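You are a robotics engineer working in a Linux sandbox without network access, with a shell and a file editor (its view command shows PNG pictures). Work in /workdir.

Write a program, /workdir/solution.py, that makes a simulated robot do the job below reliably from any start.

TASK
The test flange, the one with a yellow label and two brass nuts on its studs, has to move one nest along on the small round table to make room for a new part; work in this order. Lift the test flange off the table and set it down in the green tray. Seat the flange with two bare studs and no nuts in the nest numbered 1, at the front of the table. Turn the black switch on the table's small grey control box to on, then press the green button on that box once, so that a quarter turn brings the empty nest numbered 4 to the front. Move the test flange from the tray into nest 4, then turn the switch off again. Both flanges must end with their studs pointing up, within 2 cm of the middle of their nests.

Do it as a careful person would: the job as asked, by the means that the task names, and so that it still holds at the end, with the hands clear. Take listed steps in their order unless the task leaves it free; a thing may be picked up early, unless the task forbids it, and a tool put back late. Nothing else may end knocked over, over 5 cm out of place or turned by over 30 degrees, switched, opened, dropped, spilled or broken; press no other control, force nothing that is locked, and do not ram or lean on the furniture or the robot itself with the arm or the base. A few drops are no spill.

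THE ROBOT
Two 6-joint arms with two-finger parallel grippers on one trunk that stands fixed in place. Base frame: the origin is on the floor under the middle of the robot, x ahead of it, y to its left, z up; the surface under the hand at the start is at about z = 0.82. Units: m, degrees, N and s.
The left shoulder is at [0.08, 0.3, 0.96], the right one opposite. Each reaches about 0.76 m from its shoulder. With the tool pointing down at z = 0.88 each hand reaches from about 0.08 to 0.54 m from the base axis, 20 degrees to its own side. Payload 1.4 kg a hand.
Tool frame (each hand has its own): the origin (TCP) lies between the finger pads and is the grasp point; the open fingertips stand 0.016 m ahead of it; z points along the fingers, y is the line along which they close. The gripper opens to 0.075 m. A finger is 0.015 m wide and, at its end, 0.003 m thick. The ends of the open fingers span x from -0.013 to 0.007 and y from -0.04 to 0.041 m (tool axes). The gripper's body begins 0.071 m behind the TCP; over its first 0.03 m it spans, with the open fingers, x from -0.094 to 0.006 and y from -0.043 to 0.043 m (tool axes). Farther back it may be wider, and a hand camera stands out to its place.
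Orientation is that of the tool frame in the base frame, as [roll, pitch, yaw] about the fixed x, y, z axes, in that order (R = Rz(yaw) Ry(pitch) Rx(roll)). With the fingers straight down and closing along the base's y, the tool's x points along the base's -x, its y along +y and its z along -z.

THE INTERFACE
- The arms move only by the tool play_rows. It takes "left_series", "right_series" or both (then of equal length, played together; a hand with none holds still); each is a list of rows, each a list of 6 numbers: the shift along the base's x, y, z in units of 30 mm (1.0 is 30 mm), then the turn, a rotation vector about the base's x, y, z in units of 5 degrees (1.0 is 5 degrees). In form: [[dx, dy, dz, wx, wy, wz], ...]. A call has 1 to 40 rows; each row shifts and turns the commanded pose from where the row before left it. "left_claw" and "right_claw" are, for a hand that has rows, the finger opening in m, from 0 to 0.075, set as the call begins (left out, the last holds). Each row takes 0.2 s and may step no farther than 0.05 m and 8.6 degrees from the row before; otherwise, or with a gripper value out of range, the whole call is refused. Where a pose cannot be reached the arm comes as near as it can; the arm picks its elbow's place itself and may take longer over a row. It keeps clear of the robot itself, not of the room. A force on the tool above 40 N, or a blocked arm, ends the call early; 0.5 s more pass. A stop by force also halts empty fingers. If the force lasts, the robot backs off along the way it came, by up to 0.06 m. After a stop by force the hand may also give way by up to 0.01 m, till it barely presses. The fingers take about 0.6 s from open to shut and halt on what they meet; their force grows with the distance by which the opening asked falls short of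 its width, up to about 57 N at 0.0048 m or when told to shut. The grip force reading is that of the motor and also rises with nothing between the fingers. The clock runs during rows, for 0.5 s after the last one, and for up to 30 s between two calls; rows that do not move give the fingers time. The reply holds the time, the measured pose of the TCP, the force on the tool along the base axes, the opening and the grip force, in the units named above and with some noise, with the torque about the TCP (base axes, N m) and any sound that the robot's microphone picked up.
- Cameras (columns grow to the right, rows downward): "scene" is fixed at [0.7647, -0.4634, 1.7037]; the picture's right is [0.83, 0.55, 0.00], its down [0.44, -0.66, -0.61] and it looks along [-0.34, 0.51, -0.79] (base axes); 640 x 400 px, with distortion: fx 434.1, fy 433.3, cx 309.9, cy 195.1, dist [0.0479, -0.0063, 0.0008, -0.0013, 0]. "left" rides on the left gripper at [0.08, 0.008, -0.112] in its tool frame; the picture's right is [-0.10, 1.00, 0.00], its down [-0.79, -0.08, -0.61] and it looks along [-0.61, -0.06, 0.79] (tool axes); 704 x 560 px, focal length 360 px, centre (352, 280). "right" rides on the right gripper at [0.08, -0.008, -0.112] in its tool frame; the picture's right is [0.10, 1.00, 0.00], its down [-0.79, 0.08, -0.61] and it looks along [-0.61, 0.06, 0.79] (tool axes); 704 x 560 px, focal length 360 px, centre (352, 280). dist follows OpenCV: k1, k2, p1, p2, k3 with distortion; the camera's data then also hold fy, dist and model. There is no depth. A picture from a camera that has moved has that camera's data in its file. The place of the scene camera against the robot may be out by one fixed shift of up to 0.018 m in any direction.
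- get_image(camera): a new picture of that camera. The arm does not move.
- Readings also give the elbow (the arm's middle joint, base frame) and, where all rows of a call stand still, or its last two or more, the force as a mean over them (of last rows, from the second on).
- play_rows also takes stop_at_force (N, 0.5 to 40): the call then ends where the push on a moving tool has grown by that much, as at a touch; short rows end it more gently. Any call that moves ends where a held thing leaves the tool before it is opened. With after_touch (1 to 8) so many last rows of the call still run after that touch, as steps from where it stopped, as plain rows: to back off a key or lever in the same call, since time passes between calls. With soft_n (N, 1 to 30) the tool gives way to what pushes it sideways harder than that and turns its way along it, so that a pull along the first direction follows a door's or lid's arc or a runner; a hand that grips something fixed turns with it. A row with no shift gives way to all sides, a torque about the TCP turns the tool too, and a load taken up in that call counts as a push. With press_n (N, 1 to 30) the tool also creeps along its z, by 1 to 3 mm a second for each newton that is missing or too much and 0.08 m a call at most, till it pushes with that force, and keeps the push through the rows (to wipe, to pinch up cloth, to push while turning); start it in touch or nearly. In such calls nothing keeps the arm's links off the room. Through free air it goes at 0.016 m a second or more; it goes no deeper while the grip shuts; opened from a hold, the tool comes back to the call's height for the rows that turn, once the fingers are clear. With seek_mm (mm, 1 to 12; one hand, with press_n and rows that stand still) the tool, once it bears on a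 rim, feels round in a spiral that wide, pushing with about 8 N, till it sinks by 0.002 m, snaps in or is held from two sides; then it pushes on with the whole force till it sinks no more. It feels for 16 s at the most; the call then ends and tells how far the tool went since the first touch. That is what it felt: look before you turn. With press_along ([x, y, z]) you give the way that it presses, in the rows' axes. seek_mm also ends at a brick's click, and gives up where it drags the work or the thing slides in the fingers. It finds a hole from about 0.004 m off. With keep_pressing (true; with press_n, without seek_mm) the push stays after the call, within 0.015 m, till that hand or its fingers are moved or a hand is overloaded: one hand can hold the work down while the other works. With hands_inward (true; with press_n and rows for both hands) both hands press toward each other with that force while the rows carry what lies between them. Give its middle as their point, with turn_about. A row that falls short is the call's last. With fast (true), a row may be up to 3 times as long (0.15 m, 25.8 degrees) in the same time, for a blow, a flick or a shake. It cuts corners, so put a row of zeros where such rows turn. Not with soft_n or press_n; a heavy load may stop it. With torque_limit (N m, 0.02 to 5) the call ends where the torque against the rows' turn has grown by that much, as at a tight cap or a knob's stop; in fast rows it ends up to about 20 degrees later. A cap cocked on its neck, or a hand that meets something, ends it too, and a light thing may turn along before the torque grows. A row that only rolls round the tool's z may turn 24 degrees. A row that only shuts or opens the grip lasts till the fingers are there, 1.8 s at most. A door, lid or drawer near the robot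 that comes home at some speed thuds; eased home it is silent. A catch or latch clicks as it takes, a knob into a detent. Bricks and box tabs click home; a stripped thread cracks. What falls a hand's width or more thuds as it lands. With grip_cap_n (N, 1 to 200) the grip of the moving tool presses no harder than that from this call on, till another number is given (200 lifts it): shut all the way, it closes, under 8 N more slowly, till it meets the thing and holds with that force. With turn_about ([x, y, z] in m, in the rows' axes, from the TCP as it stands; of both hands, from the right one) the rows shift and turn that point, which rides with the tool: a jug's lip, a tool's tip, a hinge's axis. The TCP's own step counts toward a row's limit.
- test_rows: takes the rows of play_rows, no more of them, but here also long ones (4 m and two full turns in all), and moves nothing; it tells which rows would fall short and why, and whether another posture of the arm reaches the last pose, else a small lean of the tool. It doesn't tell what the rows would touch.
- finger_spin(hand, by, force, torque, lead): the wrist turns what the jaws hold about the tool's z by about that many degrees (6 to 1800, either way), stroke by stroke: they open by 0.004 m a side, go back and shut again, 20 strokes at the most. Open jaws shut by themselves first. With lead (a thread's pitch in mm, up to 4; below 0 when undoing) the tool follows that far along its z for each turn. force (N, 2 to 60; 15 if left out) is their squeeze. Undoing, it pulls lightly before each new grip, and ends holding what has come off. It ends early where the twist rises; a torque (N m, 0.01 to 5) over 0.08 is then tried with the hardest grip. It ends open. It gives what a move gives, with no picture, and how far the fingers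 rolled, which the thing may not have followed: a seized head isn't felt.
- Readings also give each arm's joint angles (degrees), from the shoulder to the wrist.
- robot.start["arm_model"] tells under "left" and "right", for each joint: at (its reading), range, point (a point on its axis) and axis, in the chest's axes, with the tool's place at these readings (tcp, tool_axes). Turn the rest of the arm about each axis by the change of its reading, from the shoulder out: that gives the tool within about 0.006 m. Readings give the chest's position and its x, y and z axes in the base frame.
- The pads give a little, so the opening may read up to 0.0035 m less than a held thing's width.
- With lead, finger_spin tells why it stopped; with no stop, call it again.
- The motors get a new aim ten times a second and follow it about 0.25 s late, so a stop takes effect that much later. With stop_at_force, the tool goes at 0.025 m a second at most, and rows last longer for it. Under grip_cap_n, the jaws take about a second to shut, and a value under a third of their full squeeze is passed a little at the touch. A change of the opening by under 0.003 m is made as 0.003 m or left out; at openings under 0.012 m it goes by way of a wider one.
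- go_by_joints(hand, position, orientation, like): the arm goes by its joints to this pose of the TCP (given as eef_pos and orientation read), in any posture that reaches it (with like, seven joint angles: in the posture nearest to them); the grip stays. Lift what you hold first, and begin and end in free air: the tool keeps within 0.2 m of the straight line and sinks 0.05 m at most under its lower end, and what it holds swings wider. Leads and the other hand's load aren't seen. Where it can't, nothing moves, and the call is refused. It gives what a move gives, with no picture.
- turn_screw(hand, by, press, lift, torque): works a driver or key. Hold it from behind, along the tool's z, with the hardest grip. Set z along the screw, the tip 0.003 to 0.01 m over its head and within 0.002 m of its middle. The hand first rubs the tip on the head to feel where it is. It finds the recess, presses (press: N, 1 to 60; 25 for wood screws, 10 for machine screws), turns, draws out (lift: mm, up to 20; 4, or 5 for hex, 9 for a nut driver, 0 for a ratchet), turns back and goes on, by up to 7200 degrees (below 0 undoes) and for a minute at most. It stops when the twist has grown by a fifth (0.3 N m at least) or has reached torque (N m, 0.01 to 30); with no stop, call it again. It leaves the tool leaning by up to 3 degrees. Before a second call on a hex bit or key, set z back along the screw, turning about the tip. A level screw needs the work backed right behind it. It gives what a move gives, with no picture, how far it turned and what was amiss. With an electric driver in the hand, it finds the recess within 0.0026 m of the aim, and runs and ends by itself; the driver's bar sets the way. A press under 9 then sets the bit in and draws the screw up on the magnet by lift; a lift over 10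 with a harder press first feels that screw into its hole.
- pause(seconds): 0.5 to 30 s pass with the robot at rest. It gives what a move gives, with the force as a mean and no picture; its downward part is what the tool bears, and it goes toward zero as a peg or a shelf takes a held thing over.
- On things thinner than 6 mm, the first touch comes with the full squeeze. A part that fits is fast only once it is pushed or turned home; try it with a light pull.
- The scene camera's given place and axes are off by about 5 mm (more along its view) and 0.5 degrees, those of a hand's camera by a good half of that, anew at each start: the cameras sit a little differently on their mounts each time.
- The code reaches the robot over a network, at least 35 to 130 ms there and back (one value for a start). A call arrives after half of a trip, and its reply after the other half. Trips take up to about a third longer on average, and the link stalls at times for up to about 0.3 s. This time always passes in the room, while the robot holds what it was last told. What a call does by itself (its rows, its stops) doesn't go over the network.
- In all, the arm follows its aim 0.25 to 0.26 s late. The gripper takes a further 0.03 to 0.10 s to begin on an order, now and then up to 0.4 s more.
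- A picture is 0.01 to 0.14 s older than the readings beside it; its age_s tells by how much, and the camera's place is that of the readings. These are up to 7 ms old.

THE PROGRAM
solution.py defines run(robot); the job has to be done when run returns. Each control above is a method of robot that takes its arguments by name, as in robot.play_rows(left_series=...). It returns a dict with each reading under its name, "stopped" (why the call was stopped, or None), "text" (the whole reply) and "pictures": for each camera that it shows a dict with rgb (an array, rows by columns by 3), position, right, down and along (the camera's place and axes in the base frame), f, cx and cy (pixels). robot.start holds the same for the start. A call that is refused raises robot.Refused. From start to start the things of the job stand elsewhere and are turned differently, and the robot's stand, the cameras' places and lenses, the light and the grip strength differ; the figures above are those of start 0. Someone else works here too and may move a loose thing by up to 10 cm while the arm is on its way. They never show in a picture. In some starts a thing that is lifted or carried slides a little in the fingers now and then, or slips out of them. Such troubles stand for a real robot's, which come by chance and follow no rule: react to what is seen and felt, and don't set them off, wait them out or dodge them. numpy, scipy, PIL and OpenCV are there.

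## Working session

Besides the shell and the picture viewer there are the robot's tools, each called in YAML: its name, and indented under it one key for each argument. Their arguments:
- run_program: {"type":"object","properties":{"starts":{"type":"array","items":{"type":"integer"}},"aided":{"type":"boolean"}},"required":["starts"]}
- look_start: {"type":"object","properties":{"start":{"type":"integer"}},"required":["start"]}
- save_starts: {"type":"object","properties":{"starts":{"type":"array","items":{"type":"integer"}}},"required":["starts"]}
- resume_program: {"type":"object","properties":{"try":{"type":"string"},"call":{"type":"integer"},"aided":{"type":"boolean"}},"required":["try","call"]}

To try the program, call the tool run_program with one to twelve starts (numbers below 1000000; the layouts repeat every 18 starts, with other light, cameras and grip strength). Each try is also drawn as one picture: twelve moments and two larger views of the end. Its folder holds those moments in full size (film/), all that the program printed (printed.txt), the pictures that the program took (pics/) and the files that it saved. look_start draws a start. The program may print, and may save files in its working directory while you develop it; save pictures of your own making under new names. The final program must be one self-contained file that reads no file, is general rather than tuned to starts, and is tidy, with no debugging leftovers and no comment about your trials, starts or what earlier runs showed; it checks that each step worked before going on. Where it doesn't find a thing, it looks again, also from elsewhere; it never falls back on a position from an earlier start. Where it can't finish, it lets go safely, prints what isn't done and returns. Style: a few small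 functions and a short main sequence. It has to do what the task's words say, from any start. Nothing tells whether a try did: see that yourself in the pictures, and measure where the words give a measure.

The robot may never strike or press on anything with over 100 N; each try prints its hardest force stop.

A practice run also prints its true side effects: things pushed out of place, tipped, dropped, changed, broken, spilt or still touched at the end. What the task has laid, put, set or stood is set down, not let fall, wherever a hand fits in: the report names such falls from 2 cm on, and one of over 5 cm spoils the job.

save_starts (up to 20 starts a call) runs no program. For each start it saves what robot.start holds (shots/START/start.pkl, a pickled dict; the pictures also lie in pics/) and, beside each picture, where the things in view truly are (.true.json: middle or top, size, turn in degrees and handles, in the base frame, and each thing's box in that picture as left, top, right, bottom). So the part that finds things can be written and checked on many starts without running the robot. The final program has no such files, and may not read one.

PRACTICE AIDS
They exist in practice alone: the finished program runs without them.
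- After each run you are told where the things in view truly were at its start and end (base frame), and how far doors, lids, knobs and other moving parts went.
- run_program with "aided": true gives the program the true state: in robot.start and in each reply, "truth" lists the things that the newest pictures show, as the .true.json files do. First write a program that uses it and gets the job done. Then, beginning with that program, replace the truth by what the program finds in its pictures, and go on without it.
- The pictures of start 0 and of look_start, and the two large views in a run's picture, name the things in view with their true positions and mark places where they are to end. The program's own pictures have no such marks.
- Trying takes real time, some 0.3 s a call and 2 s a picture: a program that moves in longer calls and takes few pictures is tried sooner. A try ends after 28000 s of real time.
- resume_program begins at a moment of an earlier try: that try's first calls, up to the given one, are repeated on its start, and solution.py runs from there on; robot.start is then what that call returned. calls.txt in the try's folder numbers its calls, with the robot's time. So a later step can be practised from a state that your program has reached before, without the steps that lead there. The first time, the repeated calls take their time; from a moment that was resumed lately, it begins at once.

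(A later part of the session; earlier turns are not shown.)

```bash
cd /workdir/runs; grep -v '^$' 006_start17/printed.txt | cut -c1-170 | head -215
```

```text
     table_model@0 span=250 [817.1  22.4 887.5] yaw -0.1 tilt [-0.1  0.2] moved=[67. 22. -0.] q=[0.74 0.73 0.73] shown=0.86
#1 l t=4 move<travel<sight_table to=[ 497  141 1020] h=-20 l=30 err=[-1.2 -0.6 -1.7] [-0.4  0.6  0.3] op=75.0   
#2 picture left sight_table<find_table<survey
     table_model@2 span=55 [809.9  15.2 875. ] yaw -2.1 tilt [ 1.1 -0.2] moved=[ -6.  -9. -13.] q=[0.61 0.61 0.61] shown=0.82
#3 r t=9 move<travel<sight_table to=[ 503 -110 1020] h=23 l=30 err=[-2.8 -4.1  0.9] [ 0.3 -0.1 -0.2] op=75.0   
#4 picture right sight_table<find_table<survey
     table_model@4 span=55 [820.1  28.3 900.6] yaw -0.7 tilt [-1.1 -2.3] moved=[ 4.  5. 13.] q=[0.63 0.63 0.63] shown=0.79
     bias left [-4.2 -2.5 -5.2] [-1.  -1.1 -1.6]
     bias right [ 1.3 -2.9 -0. ] [ 1.3  1.9 -1.2]
     tray_model@0 span=70 [494.9 183.2 817.6] yaw 64.3 tilt [-0.2  0.2] moved=[ 3. -5. -2.] q=[0.67 0.67 0.67] shown=1.00
     box_model@0 span=250 [ 631.4 -201.1  860.1] yaw -0.1 tilt [0. 0.] moved=[31. -1.  0.] q=[0.69 0.68 0.68] shown=1.00
     test@2 span=100 [780.  -25.7 820.3] yaw 100.1 tilt [-0.1  0.3] moved=[ 91. -49.   0.] q=[0.33 0.33 0.33] shown=1.00
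     test@2 span=100 [719.3 -15.5 887.5] yaw 87.2 tilt [ 0.1 -0. ] moved=[ 31. -38.  -1.] q=[0.64 0.63 0.63] shown=0.84
     bare@0 span=220 [490.9 -78.6 820.2] yaw 90.7 tilt [0.  0.5] moved=[  -6. -102.    0.] q=[0.71 0.71 0.71] shown=1.00
     bare@0 span=220 [ 559.9 -111.4  887.8] yaw 96.1 tilt [ 0. -0.] moved=[  63. -135.   -0.] q=[0.41 0.41 0.41] shown=1.00
#5 r t=21 move<travel<park to=[ 330 -330 1020] h=-0 l=25 err=[ 2.5 -1.   2.9] [-0.3 -0.5 -0. ] op=75.0   
#6 l t=24 move<travel<pick_up to=[710  35 972] h=-26 l=66 err=[-2.1  5.2  1.8] [-0.   0.4  0.7] op=40.0   
#7 picture left look_for<pick_up<transfer
     table_model@7 span=15 [813.3  24.  889.5] yaw -0.1 tilt [-0.2  0.3] moved=[-3.  1.  2.] q=[0.53 0.53 0.52] shown=0.73
     bias left [-4.8 -2.4 -1. ] [-1.1 -0.8 -1.4]
     test@7 span=15 [719.2 -14.5 888. ] yaw 89.6 tilt [0.3 0. ] moved=[-0.  1.  1.] q=[0.64 0.64 0.64] shown=1.00
#8 l t=26 move<travel<pick_up to=[712  35 958] h=-19 l=64 err=[-0.1  3.2  9.2] [-0.3 -1.  -0.3] op=40.0   
#9 l t=28 move<pick_up<transfer to=[720  32 920] h=-19 l=64 err=[-0.5  2.6 11. ] [-0.2 -0.7 -0.2] op=40.0   
#10 l t=28 settle<pick_up<transfer to=[720  32 918] h=-19 l=64 err=[ 0.5  0.2 -5.5] [ 0.2  0.6 -0.1] op=40.0   
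#11 l t=29 settle<pick_up<transfer to=[720  32 918] h=-19 l=64 err=[ 1.4 -1.  -5.2] [-0.1  0.1  0.4] op=40.0   
#12 l t=30 settle<pick_up<transfer to=[720  32 918] h=-19 l=64 err=[ 0.2  0.5 -6.6] [0.1 0.7 0.2] op=40.0   
#13 l t=31 settle<pick_up<transfer to=[720  32 918] h=-19 l=64 err=[-1.2 -0.6  0.4] [0.2 0.6 0. ] op=40.0   
#14 l t=32 fingers<pick_up<transfer to=[720  32 918] h=-19 l=64 err=[-1.2 -0.3  2.8] [0.2 0.4 0. ] op=8.4   
#15 l t=34 move<pick_up<transfer to=[712  35 963] h=-19 l=64 err=[  0.2   1.1 -17.4] [0.6 1.6 0.2] op=8.4   
#16 l t=38 move<travel<set_in_tray to=[493 229 950] h=-14 l=59 err=[-0.4 -2.4 -4.3] [0.3 0.7 0.1] op=8.4   
#17 picture left set_in_tray<transfer<<module>
     tray_model@17 span=15 [496.1 187.6 818.3] yaw 63.9 tilt [0.1 0.3] moved=[1. 4. 1.] q=[0.73 0.73 0.72] shown=0.47
#18 l t=40 move<set_in_tray<transfer to=[495 233 868] h=-14 l=59 err=[-1.8 -1.5  0.7] [0.1 0.3 0.5] op=8.4   
#19 l t=41 move<ease_down<set_in_tray to=[495 233 858] h=-14 l=59 err=[-1.  -0.9  0.4] [0.1 0.2 0.5] op=8.4   
#20 l t=43 move<ease_down<set_in_tray to=[495 233 858] h=-14 l=59 err=[ 0.8 -0.2 -2.5] [-0.1 -0.5 -0. ] op=8.4   
#21 l t=45 fingers<let_go<ease_down to=[495 233 858] h=-14 l=59 err=[-1.3 -0.2 -4.2] [-0.   0.5 -0.1] op=40.4   
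#22 l t=46 move<let_go<ease_down to=[495 233 928] h=-14 l=59 err=[-0.  -0.4 -5.4] [ 0.   0.8 -0.1] op=40.4   
#23 picture left look_for<transfer<<module>
     test@23 span=15 [497.1 186.6 822.6] yaw 93.9 tilt [0.7 0. ] moved=[ 0. -1. -0.] q=[0.67 0.67 0.67] shown=0.67
#24 l t=50 move<travel<park to=[ 330  330 1020] h=-0 l=25 err=[-1.4 -1.8 -1.3] [-0.7  0.3 -0. ] op=75.0   
#25 r t=53 move<travel<pick_up to=[ 492 -124  902] h=20 l=54 err=[1.8 0.8 5.4] [ 0.4 -0.3  0. ] op=40.0   
#26 picture right look_for<pick_up<transfer
     bare@26 span=15 [486.8 -72.7 825.1] yaw 89.6 tilt [ 0.2 -0. ] moved=[-4.  6.  5.] q=[0.67 0.67 0.67] shown=1.00
#27 r t=55 move<travel<pick_up to=[ 487 -119  892] h=21 l=54 err=[ 2.5 -0.8  5.6] [ 0.2 -0.5 -0.1] op=40.0   
#28 r t=56 move<pick_up<transfer to=[ 487 -119  854] h=21 l=54 err=[ 2.3 -2.   5.5] [ 0.2 -0.5 -0.3] op=40.0   
#29 r t=57 settle<pick_up<transfer to=[ 487 -119  852] h=21 l=54 err=[-0.4  0.7 -0.3] [-0.1  0.2  0.1] op=40.0   
#30 r t=59 fingers<pick_up<transfer to=[ 487 -119  852] h=21 l=54 err=[-0.6  0.8 -0.3] [-0.2  0.1  0. ] op=8.4   
#31 r t=61 move<pick_up<transfer to=[ 487 -119  960] h=21 l=54 err=[-1.3  0.1 -9.4] [-0.5  0.9  0. ] op=8.4   
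#32 r t=64 move<travel<seat_in_nest to=[677 -27 954] h=21 l=54 err=[ 0.1 -3.3  4.3] [ 0.2 -0.1 -0. ] op=8.4   
#33 l t=67 move<travel<seat_in_nest to=[ 573  134 1000] h=-44 l=34 err=[0.  2.6 2.2] [-0.2 -0.7  0.7] op=75.0   
#34 picture left seat_in_nest<transfer<<module>
#35 picture right seat_in_nest<transfer<<module>
     table_model@34 span=15 [815.2  17.4 887.2] yaw -0.4 tilt [0.1 0.6] moved=[-2. -5. -1.] q=[0.59 0.58] shown=0.80
     bias left [-4.5  0.1 -3.1] [-1.6 -0.5 -1.2]
     bare@34 span=12 [676.6  15.1 925. ] yaw 91.1 tilt [1.1 0.7] moved=[-1.  0. -7.] q=[0.61 0.61 0.61] shown=1.00
#36 r t=70 move<seat_in_nest<transfer to=[687 -23 935] h=20 l=55 err=[ 1.8 -3.   3.7] [-0.2 -0.1  0.3] op=8.4   
#37 r t=70 settle<seat_in_nest<transfer to=[687 -23 935] h=20 l=55 err=[ 0.5  0.7 -8.2] [ 0.1  0.5 -0.2] op=8.4   
#38 r t=71 settle<seat_in_nest<transfer to=[687 -23 935] h=20 l=55 err=[-1.4 -0.3 -0.3] [-0.2  0.7 -0.1] op=8.4   
#39 picture left seat_in_nest<transfer<<module>
#40 picture right seat_in_nest<transfer<<module>
     table_model@39 span=15 [816.8  22.6 887.8] yaw -0.3 tilt [ 0.  -0.1] moved=[ 0.  0. -0.] q=[0.57 0.57] shown=0.81
     bias left [-4.6 -0.5 -3.1] [-1.7 -0.5 -1.4]
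     bare@39 span=12 [688.4  24.5 891.9] yaw 90.1 tilt [-3.9 -4.4] moved=[  1.   2. -10.] q=[0.41 0.37 0.36] shown=1.00
#41 r t=74 move<seat_in_nest<transfer to=[681 -21 949] h=19 l=59 err=[  0.6  -3.2 -13.5] [-0.2  1.5  0. ] op=8.4   
#42 r t=74 settle<seat_in_nest<transfer to=[681 -21 949] h=19 l=59 err=[-0.  -1.  -7.1] [-0.6  0.7 -0.2] op=8.4   
#43 r t=75 settle<seat_in_nest<transfer to=[681 -21 949] h=19 l=59 err=[ 0.8 -0.3 -0.8] [-0.3  0.1 -0.2] op=8.4   
#44 picture left seat_in_nest<transfer<<module>
#45 r t=77 move<ease_down<seat_in_nest to=[681 -21 940] h=19 l=59 err=[ 0.3 -1.4 -1.5] [-0.3  0.5 -0.2] op=8.4   
#46 r t=80 move<ease_down<seat_in_nest to=[681 -21 940] h=19 l=59 err=[-0.8 -1.1 -9.4] [0.1 1.  0. ] op=8.4   
#47 r t=82 fingers<let_go<ease_down to=[681 -21 940] h=19 l=59 err=[-0.3 -0.9 -7.5] [-0.   0.8  0.1] op=40.4   
#48 r t=83 move<let_go<ease_down to=[ 674  -25 1010] h=19 l=59 err=[ 1.  -1.9 10.5] [ 0.9 -1.   0.1] op=40.4   
#49 picture left seat_in_nest<transfer<<module>
#50 picture right look_for<transfer<<module>
     table_model@50 span=15 [815.   22.3 896.1] yaw -0.9 tilt [ 0.1 -0.3] moved=[-2. -0.  8.] q=[0.66 0.66] shown=0.79
     bias right [ 7.8 -3.8  5.2] [ 0.8  1.9 -1.9]
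     bare@50 span=15 [686.   20.8 887.5] yaw 90.1 tilt [ 0.5 -0.3] moved=[-1. -1. -0.] q=[0.72 0.72 0.72] shown=0.54
#51 l t=88 move<travel<park to=[ 330  330 1020] h=-0 l=25 err=[ 2.7 -2.  -0.1] [-0.3 -0.3 -0.1] op=75.0   
#52 r t=92 move<travel<look_at_box to=[ 582 -228  960] h=8 l=30 err=[ 2.5 -1.  -6.3] [-0.4  0.4 -0.4] op=75.0   
#53 picture right look_at_box<set_switch<<module>
     box_model@53 span=25 [ 628.  -202.5  856.2] yaw 0.3 tilt [0.3 0. ] moved=[-3. -1. -4.] q=[0.87 0.87 0.87] shown=1.00
     switch angle 39.0
#54 r t=95 move<travel<hover_at_box to=[ 626 -204  937] h=39 l=44 err=[-0.1  2.   6.1] [-0.1 -0.2 -0.3] op=30.6   
#55 picture right hover_at_box<set_switch<<module>
     box_model@55 span=25 [ 633.4 -203.5  856.7] yaw -0.1 tilt [-0.7  1.2] moved=[ 5. -1.  0.] q=[0.9 0.9 0.9] shown=0.72
#56 r t=98 move<set_switch<<module> to=[ 631 -205  883] h=39 l=44 err=[1.8 3.7 7.7] [ 0.4 -0.4  0.3] op=30.6   
#57 r t=98 settle<set_switch<<module> to=[ 631 -205  883] h=39 l=44 err=[ 0.1 -1.  -1. ] [-0.2 -0.1 -0.1] op=30.6   
#58 r t=100 fingers<set_switch<<module> to=[ 631 -205  883] h=39 l=44 err=[-0.8  0.6 -1.2] [0.2 0.1 0.2] op=8.9   
#59 r t=105 move<set_switch<<module> to=[ 631 -201  883] h=-48 l=45 err=[-4.1  5.3 -2.6] [1.9 1.8 1.9] op=9.1   ['heard: click']
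#60 r t=107 fingers<set_switch<<module> to=[ 631 -201  883] h=-48 l=45 err=[0.4 1.5 2.5] [0.8 0.2 0.6] op=30.1   
#61 r t=108 move<set_switch<<module> to=[ 615 -204  938] h=-48 l=45 err=[ -1.   -1.3 -10.6] [0.3 1.3 0.2] op=30.1   
#62 r t=111 move<travel<look_at_box to=[ 584 -230  960] h=8 l=30 err=[0.2 1.5 5. ] [ 0.1 -0.6 -0.1] op=74.8   
#63 picture right look_at_box<set_switch<<module>
     box_model@63 span=25 [ 627.9 -203.2  855.4] yaw -0.0 tilt [0.5 0.4] moved=[-6.  0. -1.] q=[0.86 0.86 0.85] shown=1.00
     switch angle -36.0
#64 r t=114 move<travel<hover_at_box to=[ 624 -265  936] h=10 l=31 err=[ 0.3  0.6 -7.7] [-0.4  1.2 -0.3] op=0.0   
#65 picture right hover_at_box<press_button<index_table
     box_model@65 span=25 [ 629.3 -203.7  855.9] yaw 0.1 tilt [0.1 0.4] moved=[ 1. -0.  0.] q=[0.87 0.87 0.87] shown=1.00
#66 r t=116 move<press_button<index_table to=[ 625 -265  887] h=10 l=32 err=[ 0.1  0.4 -2.9] [-0.3  0.6 -0.1] op=0.0   
#67 r t=117 settle<press_button<index_table to=[ 625 -265  887] h=10 l=32 err=[ 0.5  0.9 -4.2] [-0.1  0.3 -0.1] op=0.0   
#68 r t=118 settle<press_button<index_table to=[ 625 -265  887] h=10 l=32 err=[-1.   0.1  1. ] [ 0.1  0.  -0. ] op=0.0   
#69 r t=119 move<press_button<index_table to=[ 625 -265  882] h=10 l=32 err=[-0.2  0.6  3.7] [ 0.1 -0.1  0.1] op=0.0   
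#70 r t=121 move<press_button<index_table to=[ 625 -265  878] h=10 l=32 err=[-2.6  1.  -1.5] [0.  1.  0.1] op=0.0   ['heard: click']
#71 r t=122 move<press_button<index_table to=[ 625 -265  937] h=10 l=32 err=[0.6 0.3 7.2] [ 0.2 -0.8  0.2] op=0.0   
#72 l t=127 move<travel<quarters_turned to=[ 507  136 1020] h=-20 l=30 err=[0.5 1.5 2.2] [-0.4 -0.3  0.5] op=75.0   
#73 picture left quarters_turned<index_table<<module>
     table_model@73 span=15 [817.7  25.7 883.3] yaw -0.5 tilt [ 0.3 -0.7] moved=[ 1.  3. -5.] q=[0.6 0.6 0.6] shown=0.84
     bias left [-4.4 -4.3 -4.9] [-1.4 -1.1 -1.8]
#74 r t=130 move<travel<park to=[ 330 -330 1020] h=-0 l=25 err=[ 6.2 -1.   2.7] [-0.1 -0.1  0. ] op=74.6   
#75 l t=133 move<travel<pick_up to=[494 233 907] h=-15 l=51 err=[ 1.5 -0.6  3.6] [-0.1 -0.4  0.4] op=40.0   
#76 picture left look_for<pick_up<transfer
     test@76 span=15 [494.3 185.5 824.7] yaw 94.2 tilt [0.4 0.3] moved=[-3. -1.  2.] q=[0.64 0.64 0.63] shown=0.94
#77 l t=135 move<travel<pick_up to=[491 232 894] h=-15 l=52 err=[ 1.1 -0.4  2.7] [ 0.  -0.2  0.4] op=40.0   
#78 l t=136 move<pick_up<transfer to=[491 232 856] h=-15 l=52 err=[ 1.2 -1.2  4.5] [-0.1 -0.3  0.3] op=40.0   
#79 l t=137 settle<pick_up<transfer to=[491 232 854] h=-15 l=52 err=[-0.4 -0.3 -1.3] [-0.1  0.1  0.1] op=40.0   
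#80 l t=138 fingers<pick_up<transfer to=[491 232 854] h=-15 l=52 err=[ 0.4 -0.5 -0.5] [-0.1 -0.4 -0.3] op=8.4   
#81 l t=141 move<pick_up<transfer to=[491 232 960] h=-15 l=52 err=[-2.3 -1.  -8.3] [ 0.2  1.3 -0. ] op=8.4   
#82 l t=144 move<travel<seat_in_nest to=[678  73 957] h=-20 l=52 err=[-0.3  1.3  5.6] [-0.1  0.1 -0.1] op=8.4   
#83 r t=148 move<travel<seat_in_nest to=[ 580  -94 1000] h=47 l=38 err=[ 2.4 -0.4 -0.5] [-0.2 -0.1 -0.6] op=74.6   
#84 picture right seat_in_nest<transfer<<module>
#85 picture left seat_in_nest<transfer<<module>
     table_model@84 span=15 [815.   25.2 885.5] yaw 0.1 tilt [-0.8  0.4] moved=[-2.  3. -2.] q=[0.57 0.57 0.57] shown=0.90
     bias right [ 4.5 -7.3  1.5] [ 0.3  2.1 -1.1]
     test@84 span=12 [675.7  29.3 925.6] yaw 90.0 tilt [ 1.1 -0.5] moved=[-1.  1. -8.] q=[0.57 0.56 0.56] shown=1.00
#86 l t=150 move<seat_in_nest<transfer to=[690  68 939] h=-20 l=54 err=[-1.7  2.  -1.3] [0.1 0.3 0.1] op=8.4   
#87 l t=151 settle<seat_in_nest<transfer to=[690  68 939] h=-20 l=54 err=[0.2 0.  3.8] [0.1 0.  0.1] op=8.4   
#88 picture right seat_in_nest<transfer<<module>
#89 picture left seat_in_nest<transfer<<module>
     table_model@88 span=15 [816.4  22.2 888.3] yaw 0.2 tilt [0. 0.] moved=[-0. -0.  0.] q=[0.57] shown=0.91
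     bias right [ 4.2 -5.7  2.4] [ 0.6  2.1 -0.8]
     test@88 span=12 [692.7  26.6 910.9] yaw 89.8 tilt [-0.6 -0.2] moved=[4. 4. 5.] q=[0.57 0.57 0.57] shown=1.00
#90 l t=153 move<seat_in_nest<transfer to=[687  64 928] h=-20 l=53 err=[ 0.3  1.9 -2. ] [ 0.1  0.2 -0.1] op=8.4   
#91 l t=154 settle<seat_in_nest<transfer to=[687  64 928] h=-20 l=53 err=[-0.9  0.6  0.6] [ 0.2  0.4 -0.1] op=8.4   
#92 picture right seat_in_nest<transfer<<module>
#93 l t=155 move<ease_down<seat_in_nest to=[687  64 919] h=-20 l=53 err=[ 3.3 -0.5  6.9] [-0.4 -1.  -0.1] op=8.4   
#94 l t=159 move<ease_down<seat_in_nest to=[687  64 919] h=-20 l=53 err=[ 6.5 -0.9  6. ] [-0.6 -2.1  0.3] op=8.4   
#95 l t=160 fingers<let_go<ease_down to=[687  64 919] h=-20 l=53 err=[2.2 0.9 1.7] [-0.1 -0.6  0.4] op=40.4   
#96 l t=162 move<let_go<ease_down to=[668  71 989] h=-20 l=53 err=[  0.2   2.4 -13.8] [0.3 0.9 0.2] op=40.4   
#97 picture right seat_in_nest<transfer<<module>
#98 picture left look_for<transfer<<module>
     table_model@98 span=15 [816.1  24.5 890.9] yaw -0.1 tilt [-0.2  0. ] moved=[-1.  2.  3.] q=[0.53 0.5 ] shown=0.96
     bias left [-3.4 -5.7 -2.2] [-1.3 -0.9 -1.8]
     test@98 span=15 [692.1  17.4 894.4] yaw 89.0 tilt [0.6 0.2] moved=[-4. -4.  6.] q=[0.64 0.64 0.64] shown=1.00
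#99 r t=166 move<travel<park to=[ 330 -330 1020] h=-0 l=25 err=[ 5.3  1.8 -0. ] [ 0.3 -0.2  0.2] op=74.6   
#100 l t=168 move<travel<pick_up to=[674  71 979] h=-17 l=54 err=[-0.6  1.9  1. ] [-0.  -0.  -0.4] op=40.4   
#101 picture left look_for<pick_up<transfer
     table_model@101 span=15 [816.8  20.6 887.9] yaw -0.3 tilt [ 0.1 -0. ] moved=[ 0. -2. -0.] q=[0.52 0.34] shown=0.93
     bias left [-2.5 -4.3 -2.8] [-1.3 -1.1 -1.9]
     test@101 span=15 [691.3  17.  894.1] yaw 89.0 tilt [0.7 0.3] moved=[-1. -0. -0.] q=[0.62 0.62 0.62] shown=1.00
#102 l t=170 move<travel<pick_up to=[685  66 963] h=-24 l=55 err=[-2.7 -1.7  9.7] [-0.2 -0.7  0.1] op=40.4   
#103 l t=171 move<pick_up<transfer to=[692  63 925] h=-24 l=55 err=[-0.6 -2.7  9.7] [-0.2 -0.6  0.2] op=40.4   
#104 l t=172 settle<pick_up<transfer to=[692  63 923] h=-24 l=55 err=[ 0.7 -1.  -0. ] [-0.1 -0.1 -0. ] op=40.4   
#105 l t=174 fingers<pick_up<transfer to=[692  63 923] h=-24 l=55 err=[ 1.1 -0.  -0.8] [ 0. -0.  0.] op=8.3   
#106 l t=175 move<pick_up<transfer to=[681  67 968] h=-24 l=55 err=[ -0.2  -0.1 -13.6] [0.3 1.3 0. ] op=8.3   
#107 l t=176 move<travel<seat_in_nest to=[690  69 957] h=-23 l=56 err=[-2.1 -1.3  3.4] [-0.3  0.1 -0.3] op=8.3   
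#108 r t=180 move<travel<seat_in_nest to=[ 580  -94 1000] h=47 l=36 err=[ 1.9 -4.5  0.7] [ 0.1  0.2 -0.4] op=74.6   
#109 picture right seat_in_nest<transfer<<module>
#110 picture left seat_in_nest<transfer<<module>
     table_model@109 span=15 [817.4  22.6 887.7] yaw -0.3 tilt [-0.  0.] moved=[ 1.  0. -0.] q=[0.59 0.59] shown=0.87
     bias right [ 4.4 -5.8  1.6] [ 0.5  2.1 -0.8]
     test@109 span=12 [686.   21.6 930.2] yaw 89.5 tilt [ 0.5 -0.2] moved=[-0.  0. -1.] q=[0.57 0.57 0.57] shown=1.00
#111 l t=182 move<seat_in_nest<transfer to=[690  69 932] h=-23 l=57 err=[-2.7 -1.2 -6.3] [ 0.3  1.1 -0.1] op=8.3   
#112 l t=183 settle<seat_in_nest<transfer to=[690  69 932] h=-23 l=57 err=[ 0.6 -1.  -3.5] [0.1 0.1 0.2] op=8.3   
#113 picture right seat_in_nest<transfer<<module>
#114 picture left seat_in_nest<transfer<<module>
     table_model@113 span=15 [816.5  22.3 888. ] yaw -0.2 tilt [0. 0.] moved=[-0. -0. -0.] q=[0.55 0.55] shown=0.88
     bias right [ 4.4 -5.7  1.9] [ 0.5  2.  -0.8]
     test@113 span=12 [686.7  21.2 895.5] yaw 90.7 tilt [ 1.4 -0.2] moved=[-3. -1. -3.] q=[0.37 0.37 0.37] shown=1.00
#115 l t=185 move<seat_in_nest<transfer to=[690  69 927] h=-23 l=57 err=[-0.2 -1.9 -2.8] [0.  0.2 0.1] op=8.3   
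#116 l t=186 settle<seat_in_nest<transfer to=[690  69 927] h=-23 l=57 err=[ 0.2 -1.1 -2.6] [-0.   0.2  0.2] op=8.4   
#117 picture right seat_in_nest<transfer<<module>
#118 l t=187 move<ease_down<seat_in_nest to=[690  69 918] h=-23 l=57 err=[ 2.8 -2.2  6.1] [-0.7 -1.1  0.1] op=8.4   
#119 l t=191 move<ease_down<seat_in_nest to=[690  69 918] h=-23 l=57 err=[ 4.7 -2.5  4.9] [-1.  -1.8  0.3] op=8.4   
#120 l t=192 fingers<let_go<ease_down to=[690  69 918] h=-23 l=57 err=[ 1.4 -1.6  4.6] [-0.5 -0.5  0.2] op=40.4   
#121 l t=194 move<let_go<ease_down to=[682  72 988] h=-23 l=57 err=[-0.1 -1.5 -7.6] [-0.1  0.7  0.2] op=40.4   
#122 picture right seat_in_nest<transfer<<module>
#123 picture left look_for<transfer<<module>
     table_model@123 span=15 [816.8  24.5 888.1] yaw -0.3 tilt [0.  0.2] moved=[0. 2. 0.] q=[0.5  0.29] shown=0.89
     bias left [-3.  -6.7 -2.1] [-1.5 -1.1 -1.8]
     test@123 span=15 [689.2  18.8 893.8] yaw 86.7 tilt [0.4 0.3] moved=[-5. -1.  6.] q=[0.64 0.64 0.64] shown=1.00
#124 r t=199 move<travel<park to=[ 330 -330 1020] h=-0 l=25 err=[4.  1.7 0.3] [0.3 0.  0.2] op=74.6   
#125 l t=200 move<travel<pick_up to=[673  72 978] h=-24 l=54 err=[-0.8 -0.2 -7.1] [0.  0.9 0.2] op=40.4   
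#126 picture left look_for<pick_up<transfer
     table_model@126 span=15 [816.1  23.4 888.2] yaw 0.3 tilt [-0.1  0.1] moved=[-1.  1.  0.] q=[0.52 0.51 0.48] shown=0.93
     bias left [-3.7 -6.1 -1.4] [-1.2 -0.9 -1.5]
     test@126 span=15 [689.5  19.8 894.4] yaw 86.4 tilt [0.7 0.1] moved=[0. 1. 1.] q=[0.62 0.62 0.62] shown=1.00
#127 l t=202 move<travel<pick_up to=[678  71 964] h=-24 l=53 err=[-1.4 -0.2  0.7] [ 0.   0.2 -0. ] op=40.4   
#128 l t=203 move<pick_up<transfer to=[693  66 926] h=-24 l=53 err=[-3.2  0.2  5.1] [-0.   0.1 -0. ] op=40.4   
#129 l t=204 settle<pick_up<transfer to=[693  66 924] h=-24 l=53 err=[ 2.3 -1.   1.1] [-0.1 -0.2  0.1] op=40.4   
#130 l t=205 settle<pick_up<transfer to=[693  66 924] h=-24 l=53 err=[ 2.1 -0.4 -8.3] [-0.1 -0.2 -0. ] op=40.4   
#131 l t=206 settle<pick_up<transfer to=[693  66 924] h=-24 l=53 err=[-1.8 -0.4  6.4] [0.1 0.4 0. ] op=40.4   
#132 l t=206 settle<pick_up<transfer to=[693  66 924] h=-24 l=53 err=[-1.5  0.1  3. ] [-0.  -0.1  0.1] op=40.4   
#133 l t=207 settle<pick_up<transfer to=[693  66 924] h=-24 l=53 err=[ 0.9 -0.2  7.8] [-0.2 -0.4  0.1] op=40.4   
#134 l t=209 fingers<pick_up<transfer to=[693  66 924] h=-24 l=53 err=[ 0.5 -0.6  2.3] [-0.1 -0.1 -0. ] op=8.5   
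#135 l t=210 move<pick_up<transfer to=[678  71 969] h=-24 l=53 err=[ -0.1  -1.1 -13.6] [ 0.2  1.  -0. ] op=8.5   
#136 l t=211 move<travel<seat_in_nest to=[686  70 960] h=-21 l=54 err=[-1.8  2.2 -2.8] [ 0.1  0.5 -0. ] op=8.5   
#137 r t=215 move<travel<seat_in_nest to=[ 580  -94 1000] h=47 l=36 err=[ 3.7 -1.5  6. ] [-0.1 -0.2 -0.5] op=74.6   
#138 picture right seat_in_nest<transfer<<module>
#139 picture left seat_in_nest<transfer<<module>
     table_model@138 span=15 [825.3  25.2 911.2] yaw -0.5 tilt [-2.1 -0.7] moved=[ 9.  3. 23.] q=[0.55 0.55 0.4 ] shown=0.82
     bias right [16.4 -4.3  9.1] [-0.4  4.  -0.4]
     test@138 span=12 [683.9  30.1 924.3] yaw 89.9 tilt [ 0.6 -0.8] moved=[ 1.  3. -1.] q=[0.57 0.57 0.56] shown=1.00
#140 l t=217 move<seat_in_nest<transfer to=[688  65 934] h=-21 l=54 err=[-0.4  3.6  5.5] [ 0.2 -0.2  0.1] op=8.5   
#141 l t=218 settle<seat_in_nest<transfer to=[688  65 934] h=-21 l=54 err=[-1.4 -1.6 -1.2] [-0.1  0.  -0. ] op=8.5   
#142 l t=219 settle<seat_in_nest<transfer to=[688  65 934] h=-21 l=54 err=[-0.2 -1.6 -3. ] [-0.   0.1 -0. ] op=8.5   
#143 l t=220 settle<seat_in_nest<transfer to=[688  65 934] h=-21 l=54 err=[1.4 0.5 3.6] [-0.1  0.   0.2] op=8.5   
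#144 picture right seat_in_nest<transfer<<module>
#145 picture left seat_in_nest<transfer<<module>
     table_model@144 span=15 [809.7  20.3 866.6] yaw 0.1 tilt [2.  0.7] moved=[ -7.  -2. -21.] q=[0.55 0.55] shown=0.88
     bias right [ 7.1 -4.2  1.7] [ 0.6  2.1 -0.8]
     test@144 span=12 [689.8  23.1 904.4] yaw 89.7 tilt [0.7 0.3] moved=[-0. -0. -1.] q=[0.52 0.38 0.36] shown=1.00
#146 l t=222 move<seat_in_nest<transfer to=[688  65 931] h=-21 l=55 err=[ 1.3 -1.1 -3.2] [-0.1  0.5 -0.2] op=8.5   
#147 l t=223 settle<seat_in_nest<transfer to=[688  65 931] h=-21 l=55 err=[ 0.2 -0.7 -3. ] [-0.2 -0.1  0.1] op=8.5   
#148 picture right seat_in_nest<transfer<<module>
#149 l t=224 move<ease_down<seat_in_nest to=[688  65 922] h=-21 l=55 err=[ 1.  -0.7  5.2] [-0.5 -0.6  0.1] op=8.5   
#150 l t=228 move<ease_down<seat_in_nest to=[688  65 922] h=-21 l=55 err=[ 6.1 -2.6  3.6] [-0.7 -2.1  0.3] op=8.5   
```

```bash
cd /workdir/dev; ls; wc -l s*.py; cat build.sh; cat s1_geom.py
```

```text
arm.py
b1.py
build.sh
clean.py
devlib.py
ds.py
dv.py
e1.py
e2.py
explib.py
f1.py
f2.py
f3.py
fm.py
j1.py
kin.py
m1.py
old
s1_geom.py
s2_vis.py
s3_arm.py
s4_cell.py
s5_task.py
sheet.py
shim.py
t1.py
t10.py
t11.py
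t2.py
t3.py
t4.py
t5.py
t6.py
t7.py
t8.py
t9.py
tune.py
vf.py
vis.py
  205 s1_geom.py
  138 s2_vis.py
  168 s3_arm.py
  258 s4_cell.py
  258 s5_task.py
   16 sheet.py
   57 shim.py
 1100 total
#!/bin/bash
cd /workdir/dev; cat s1_geom.py s2_vis.py s3_arm.py s4_cell.py s5_task.py > clean.py
if [ "$1" == clean ]; then cp clean.py ../solution.py; else cat clean.py shim.py $1 > ../solution.py; fi
python3 -c "import ast;ast.parse(open('../solution.py').read())"
"""Moves the test flange one nest along on the round table and seats the bare flange in its place.

Things are found by fitting their outlines to the edges in a picture. The round table is the common
landmark for the three cameras. The arms are soft, so each aim allows for the load on the hand.
"""
from dataclasses import dataclass
from functools import partial
from itertools import product

import cv2
import numpy as np
from numpy.linalg import inv, norm
from scipy.spatial import ConvexHull
from scipy.spatial.transform import Rotation

BENCH, TRAY_FLOOR, TRAY_RIM, BOX_TOP, TABLE_TOP = 0.82, 0.823, 0.86, 0.86, 0.888
TABLE_RADIUS, NEST_RADIUS = 0.19, 0.128
TRAY_HALF = np.array([0.13, 0.095])
STUD, STUD_TOP = 0.046, 0.034
BUTTON = np.array([0.0, -0.061, 0.009])
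OFF, ON = 45.0, -45.0
TRAVEL_HEIGHT = 0.96
OPEN, AJAR = 0.075, 0.04


class Stuck(Exception):
    """A step cannot be finished."""


# ---------------------------------------------------------------- poses (4 x 4, single or stacked)

def pose(p=(0, 0, 0), R=np.eye(3)):
    T = np.zeros(np.broadcast_shapes(np.shape(p)[:-1], np.shape(R)[:-2]) + (4, 4))
    T[..., :3, :3], T[..., :3, 3], T[..., 3, 3] = R, p, 1
    return T


def turn(axes, angles):
    return Rotation.from_euler(axes, angles, degrees=True).as_matrix()


def flat(x, y, z, yaw=0.0):
    return pose((x, y, z), turn("z", yaw))


def hand_pose(p, heading, lean):
    """Fingers down and then leaned outward toward the heading, closing level."""
    return pose(p, turn("ZY", np.stack(np.broadcast_arrays(heading, 180.0 - np.asarray(lean)), -1)))


def apply(T, X):
    return np.asarray(X, float) @ np.swapaxes(T[..., :3, :3], -1, -2) + (T[:3, 3] if T.ndim == 2 else T[:, None, :3, 3])


def nudge(T, d):
    return pose(T[:3, 3] + d[:3], Rotation.from_rotvec(d[3:]).as_matrix() @ T[:3, :3])


def gap(A, B):
    return np.r_[A[:3, 3] - B[:3, 3], Rotation.from_matrix(A[:3, :3] @ B[:3, :3].T).as_rotvec()]


def lifted(T, dz):
    return pose((0, 0, dz)) @ T


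def apart(A, B):
    return norm(A[:2, 3] - B[:2, 3])


def yaw_of(T):
    return np.degrees(np.arctan2(T[1, 0], T[0, 0]))


def tilt_of(T):
    return np.degrees(np.arccos(np.clip(T[2, 2], -1, 1)))


def spread(across, height, tilt, yaw):
    return np.r_[across, across, height, np.radians([tilt, tilt, yaw])]


# ---------------------------------------------------------------- outlines
# An edge is a row of point (3), direction (3) and sign (1: darker on its left, -1: lighter, 0: either).
# A model gives the edges of a thing that show from an eye point, both in the thing's own frame.

def circle(x, y, r, n=72):
    a = np.arange(n) * 2 * np.pi / n
    return np.c_[x + r * np.cos(a), y + r * np.sin(a)]


def oblong(x, y, length, width, yaw=0.0):
    corners = np.array([[-1, -1, 0], [1, -1, 0], [1, 1, 0], [-1, 1, 0]]) * [length / 2, width / 2, 0]
    return apply(flat(x, y, 0, yaw), corners)[:, :2]


def hull(*parts):
    points = np.vstack(parts)
    return points[ConvexHull(points).vertices]


def loop(xy, z, step, sign=1):
    xy = np.vstack([xy, xy[:1]])
    s = np.r_[0, np.cumsum(norm(np.diff(xy, axis=0), axis=1))]
    n = max(4, round(s[-1] / step))
    at = (np.arange(n) + 0.5) * s[-1] / n
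    a, b = (np.c_[np.interp(at + e, s, xy[:, 0]), np.interp(at + e, s, xy[:, 1])] for e in (-1e-4, 1e-4))
    return np.c_[(a + b) / 2, np.full(n, z), (b - a) / norm(b - a, axis=1)[:, None], np.zeros(n), np.full(n, sign)]


def placed(T, edges):
    return np.c_[apply(T, edges[:, :3]), edges[:, 3:6] @ T[:3, :3].T, edges[:, 6]]


def side(edges, eye, way, least=0.0):
    """The part of a loop that faces the eye (way 1) or faces away from it (way -1)."""
    to = eye[:2] - edges[:, :2]
    return edges[way * (to[:, 0] * edges[:, 4] - to[:, 1] * edges[:, 3]) > least * norm(to, axis=1)]


def uprights(xy, heights, eye, sign=1):
    """The left and right borders of an upright prism."""
    to = xy - eye[:2]
    ahead = to.mean(0)
    bearing = to @ [ahead[1], -ahead[0]] / (to @ ahead)
    return np.array([[*xy[i], z, 0, 0, k, sign] for k, i in ((1, bearing.argmax()), (-1, bearing.argmin())) for z in heights])


def not_behind(edges, eye, x, radius, height):
    """The edges that a post at (x, 0) does not hide."""
    ray = eye - edges[:, :3]
    t = (([x, 0] - edges[:, :2]) * ray[:, :2]).sum(1) / (ray[:, :2] ** 2).sum(1)
    near = edges[:, :3] + t[:, None] * ray
    return edges[(t < 0) | (norm(near[:, :2] - [x, 0], axis=1) > radius) | (near[:, 2] > height)]


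PLATE = hull(circle(0, 0, 0.0355), circle(STUD, 0, 0.0127), circle(-STUD, 0, 0.0127))
FINGER = np.array([[-0.035, 0.002, -0.014], [-0.0064, 0.0006, 0.016], [0.006, 0.0006, 0.016],
                   [0.006, 0.0031, 0.016], [0.006, 0.006, -0.004], [0.006, 0.015, -0.03]])


def flange_model(eye, nuts):
    close, bore = norm(eye) < 0.25, circle(0, 0, 0.0238)
    floor = side(loop(bore, 0, 0.005, -1), eye, -1, 0.5)
    floor = floor[norm(floor[:, :2] + (eye[:2] - floor[:, :2]) * 0.006 / max(eye[2], 0.007), axis=1) < 0.024]
    plate = [floor, side(loop(circle(0, 0, 0.0244), 0.006, 0.005, 0), eye, 1),
             side(loop(PLATE, 0.0058, 0.005, 0), eye, -1), side(loop(PLATE, 0.0004, 0.005, 0 if close else 1), eye, 1)]
    if close:
        plate += [side(loop(PLATE, 0.0052, 0.005, -1), eye, 1, 0.2), side(loop(bore, 0.0042, 0.005), eye, -1, 0.3)]
    plate, posts = np.vstack(plate), []
    for x in (STUD, -STUD):
        plate = not_behind(plate, eye, x, 0.006, STUD_TOP)
        posts += [uprights(circle(x, 0, 0.0047), np.arange(0.017 if nuts else 0.010, 0.0315, 0.002 if close else 0.004), eye, 0),
                  side(loop(circle(x, 0, 0.0038), STUD_TOP + 0.0004, 0.002, 0), eye, -1, 0.3)]
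        if nuts:
            plate, nut = not_behind(plate, eye, x, 0.011, 0.016), circle(x, 0, 0.0097, 6)
            posts += [side(loop(nut, 0.0062, 0.0032), eye, 1, 0.2), uprights(nut, (0.008, 0.010, 0.012), eye)]
            if close:
                posts.append(side(loop(nut, 0.014, 0.0032, -1), eye, 1, 0.2))
    return np.vstack([plate] + posts)


def ring_model(eye):
    """The dark ring that shows in an empty nest."""
    return np.vstack([loop(circle(0, 0, 0.034), 0, 0.006), loop(circle(0, 0, 0.024), 0, 0.006, -1)])


def table_model(eye):
    quarter = [loop(oblong(-0.066, 0, 0.022, 0.022), 0, 0.0055)]
    for a, b in product((1, -1), repeat=2):
        quarter.append(loop(oblong(a * 0.029 - NEST_RADIUS, b * 0.038, 0.007, 0.028, a * b * 29), 0.001, 0.007))
    quarters = [placed(flat(0, 0, 0, yaw), np.vstack(quarter)) for yaw in (0, 90, 180, 270)]
    return np.vstack(quarters + [loop(circle(0, 0, TABLE_RADIUS, 180), -0.0005, 0.012, 0), loop(circle(0, 0, 0.03), 0.001, 0.008)])


def tray_model(eye):
    rim, foot = (hull(*[circle(x, y, 0.014) for x, y in oblong(0, 0, *(2 * TRAY_HALF - less))]) for less in (0.029, 0.037))
    return np.vstack([side(loop(rim, TRAY_RIM - BENCH, 0.008), eye, -1), side(loop(foot, 0, 0.008), eye, 1)])


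def box_model(eye):
    """Display, labels, button and the foot of the switch, about the axis of the switch."""
    button = circle(*BUTTON[:2], 0.0108)
    return np.vstack([loop(oblong(0.0533, -0.0272, 0.0196, 0.0888), 0, 0.005),
                      loop(oblong(-0.0265, 0, 0.0104, 0.046), 0, 0.006, -1),
                      loop(oblong(-0.0223, BUTTON[1], 0.0104, 0.042), 0, 0.006, -1),
                      side(loop(button, 0.0083, 0.003), eye, -1), side(loop(button, 0.0016, 0.003), eye, 1),
                      side(loop(circle(0, 0, 0.0133), 0.002, 0.003), eye, 1)])


def blade_model(eye):
    blade = oblong(0, 0, 0.031, 0.0085)
    return np.vstack([side(loop(blade, 0.0233, 0.002), eye, -1), uprights(blade, np.linspace(0.012, 0.021, 6), eye),
                      side(loop(oblong(0.009, 0, 0.011, 0.0025), 0.024, 0.0015, -1), eye, 1, 0.3)])


def fingers_model(eye):
    edges = []
    for k in (1, -1):
        corners = (FINGER + [0, OPEN / 2, 0]) * [1, k, 1]
        for a, b, n in zip(corners, corners[1:], (10, 4, 2, 7, 8)):
            edges += [[*(a + (i + 0.5) / n * (b - a)), *((b - a) / norm(b - a)), -k] for i in range(n)]
    return np.array(edges)
```

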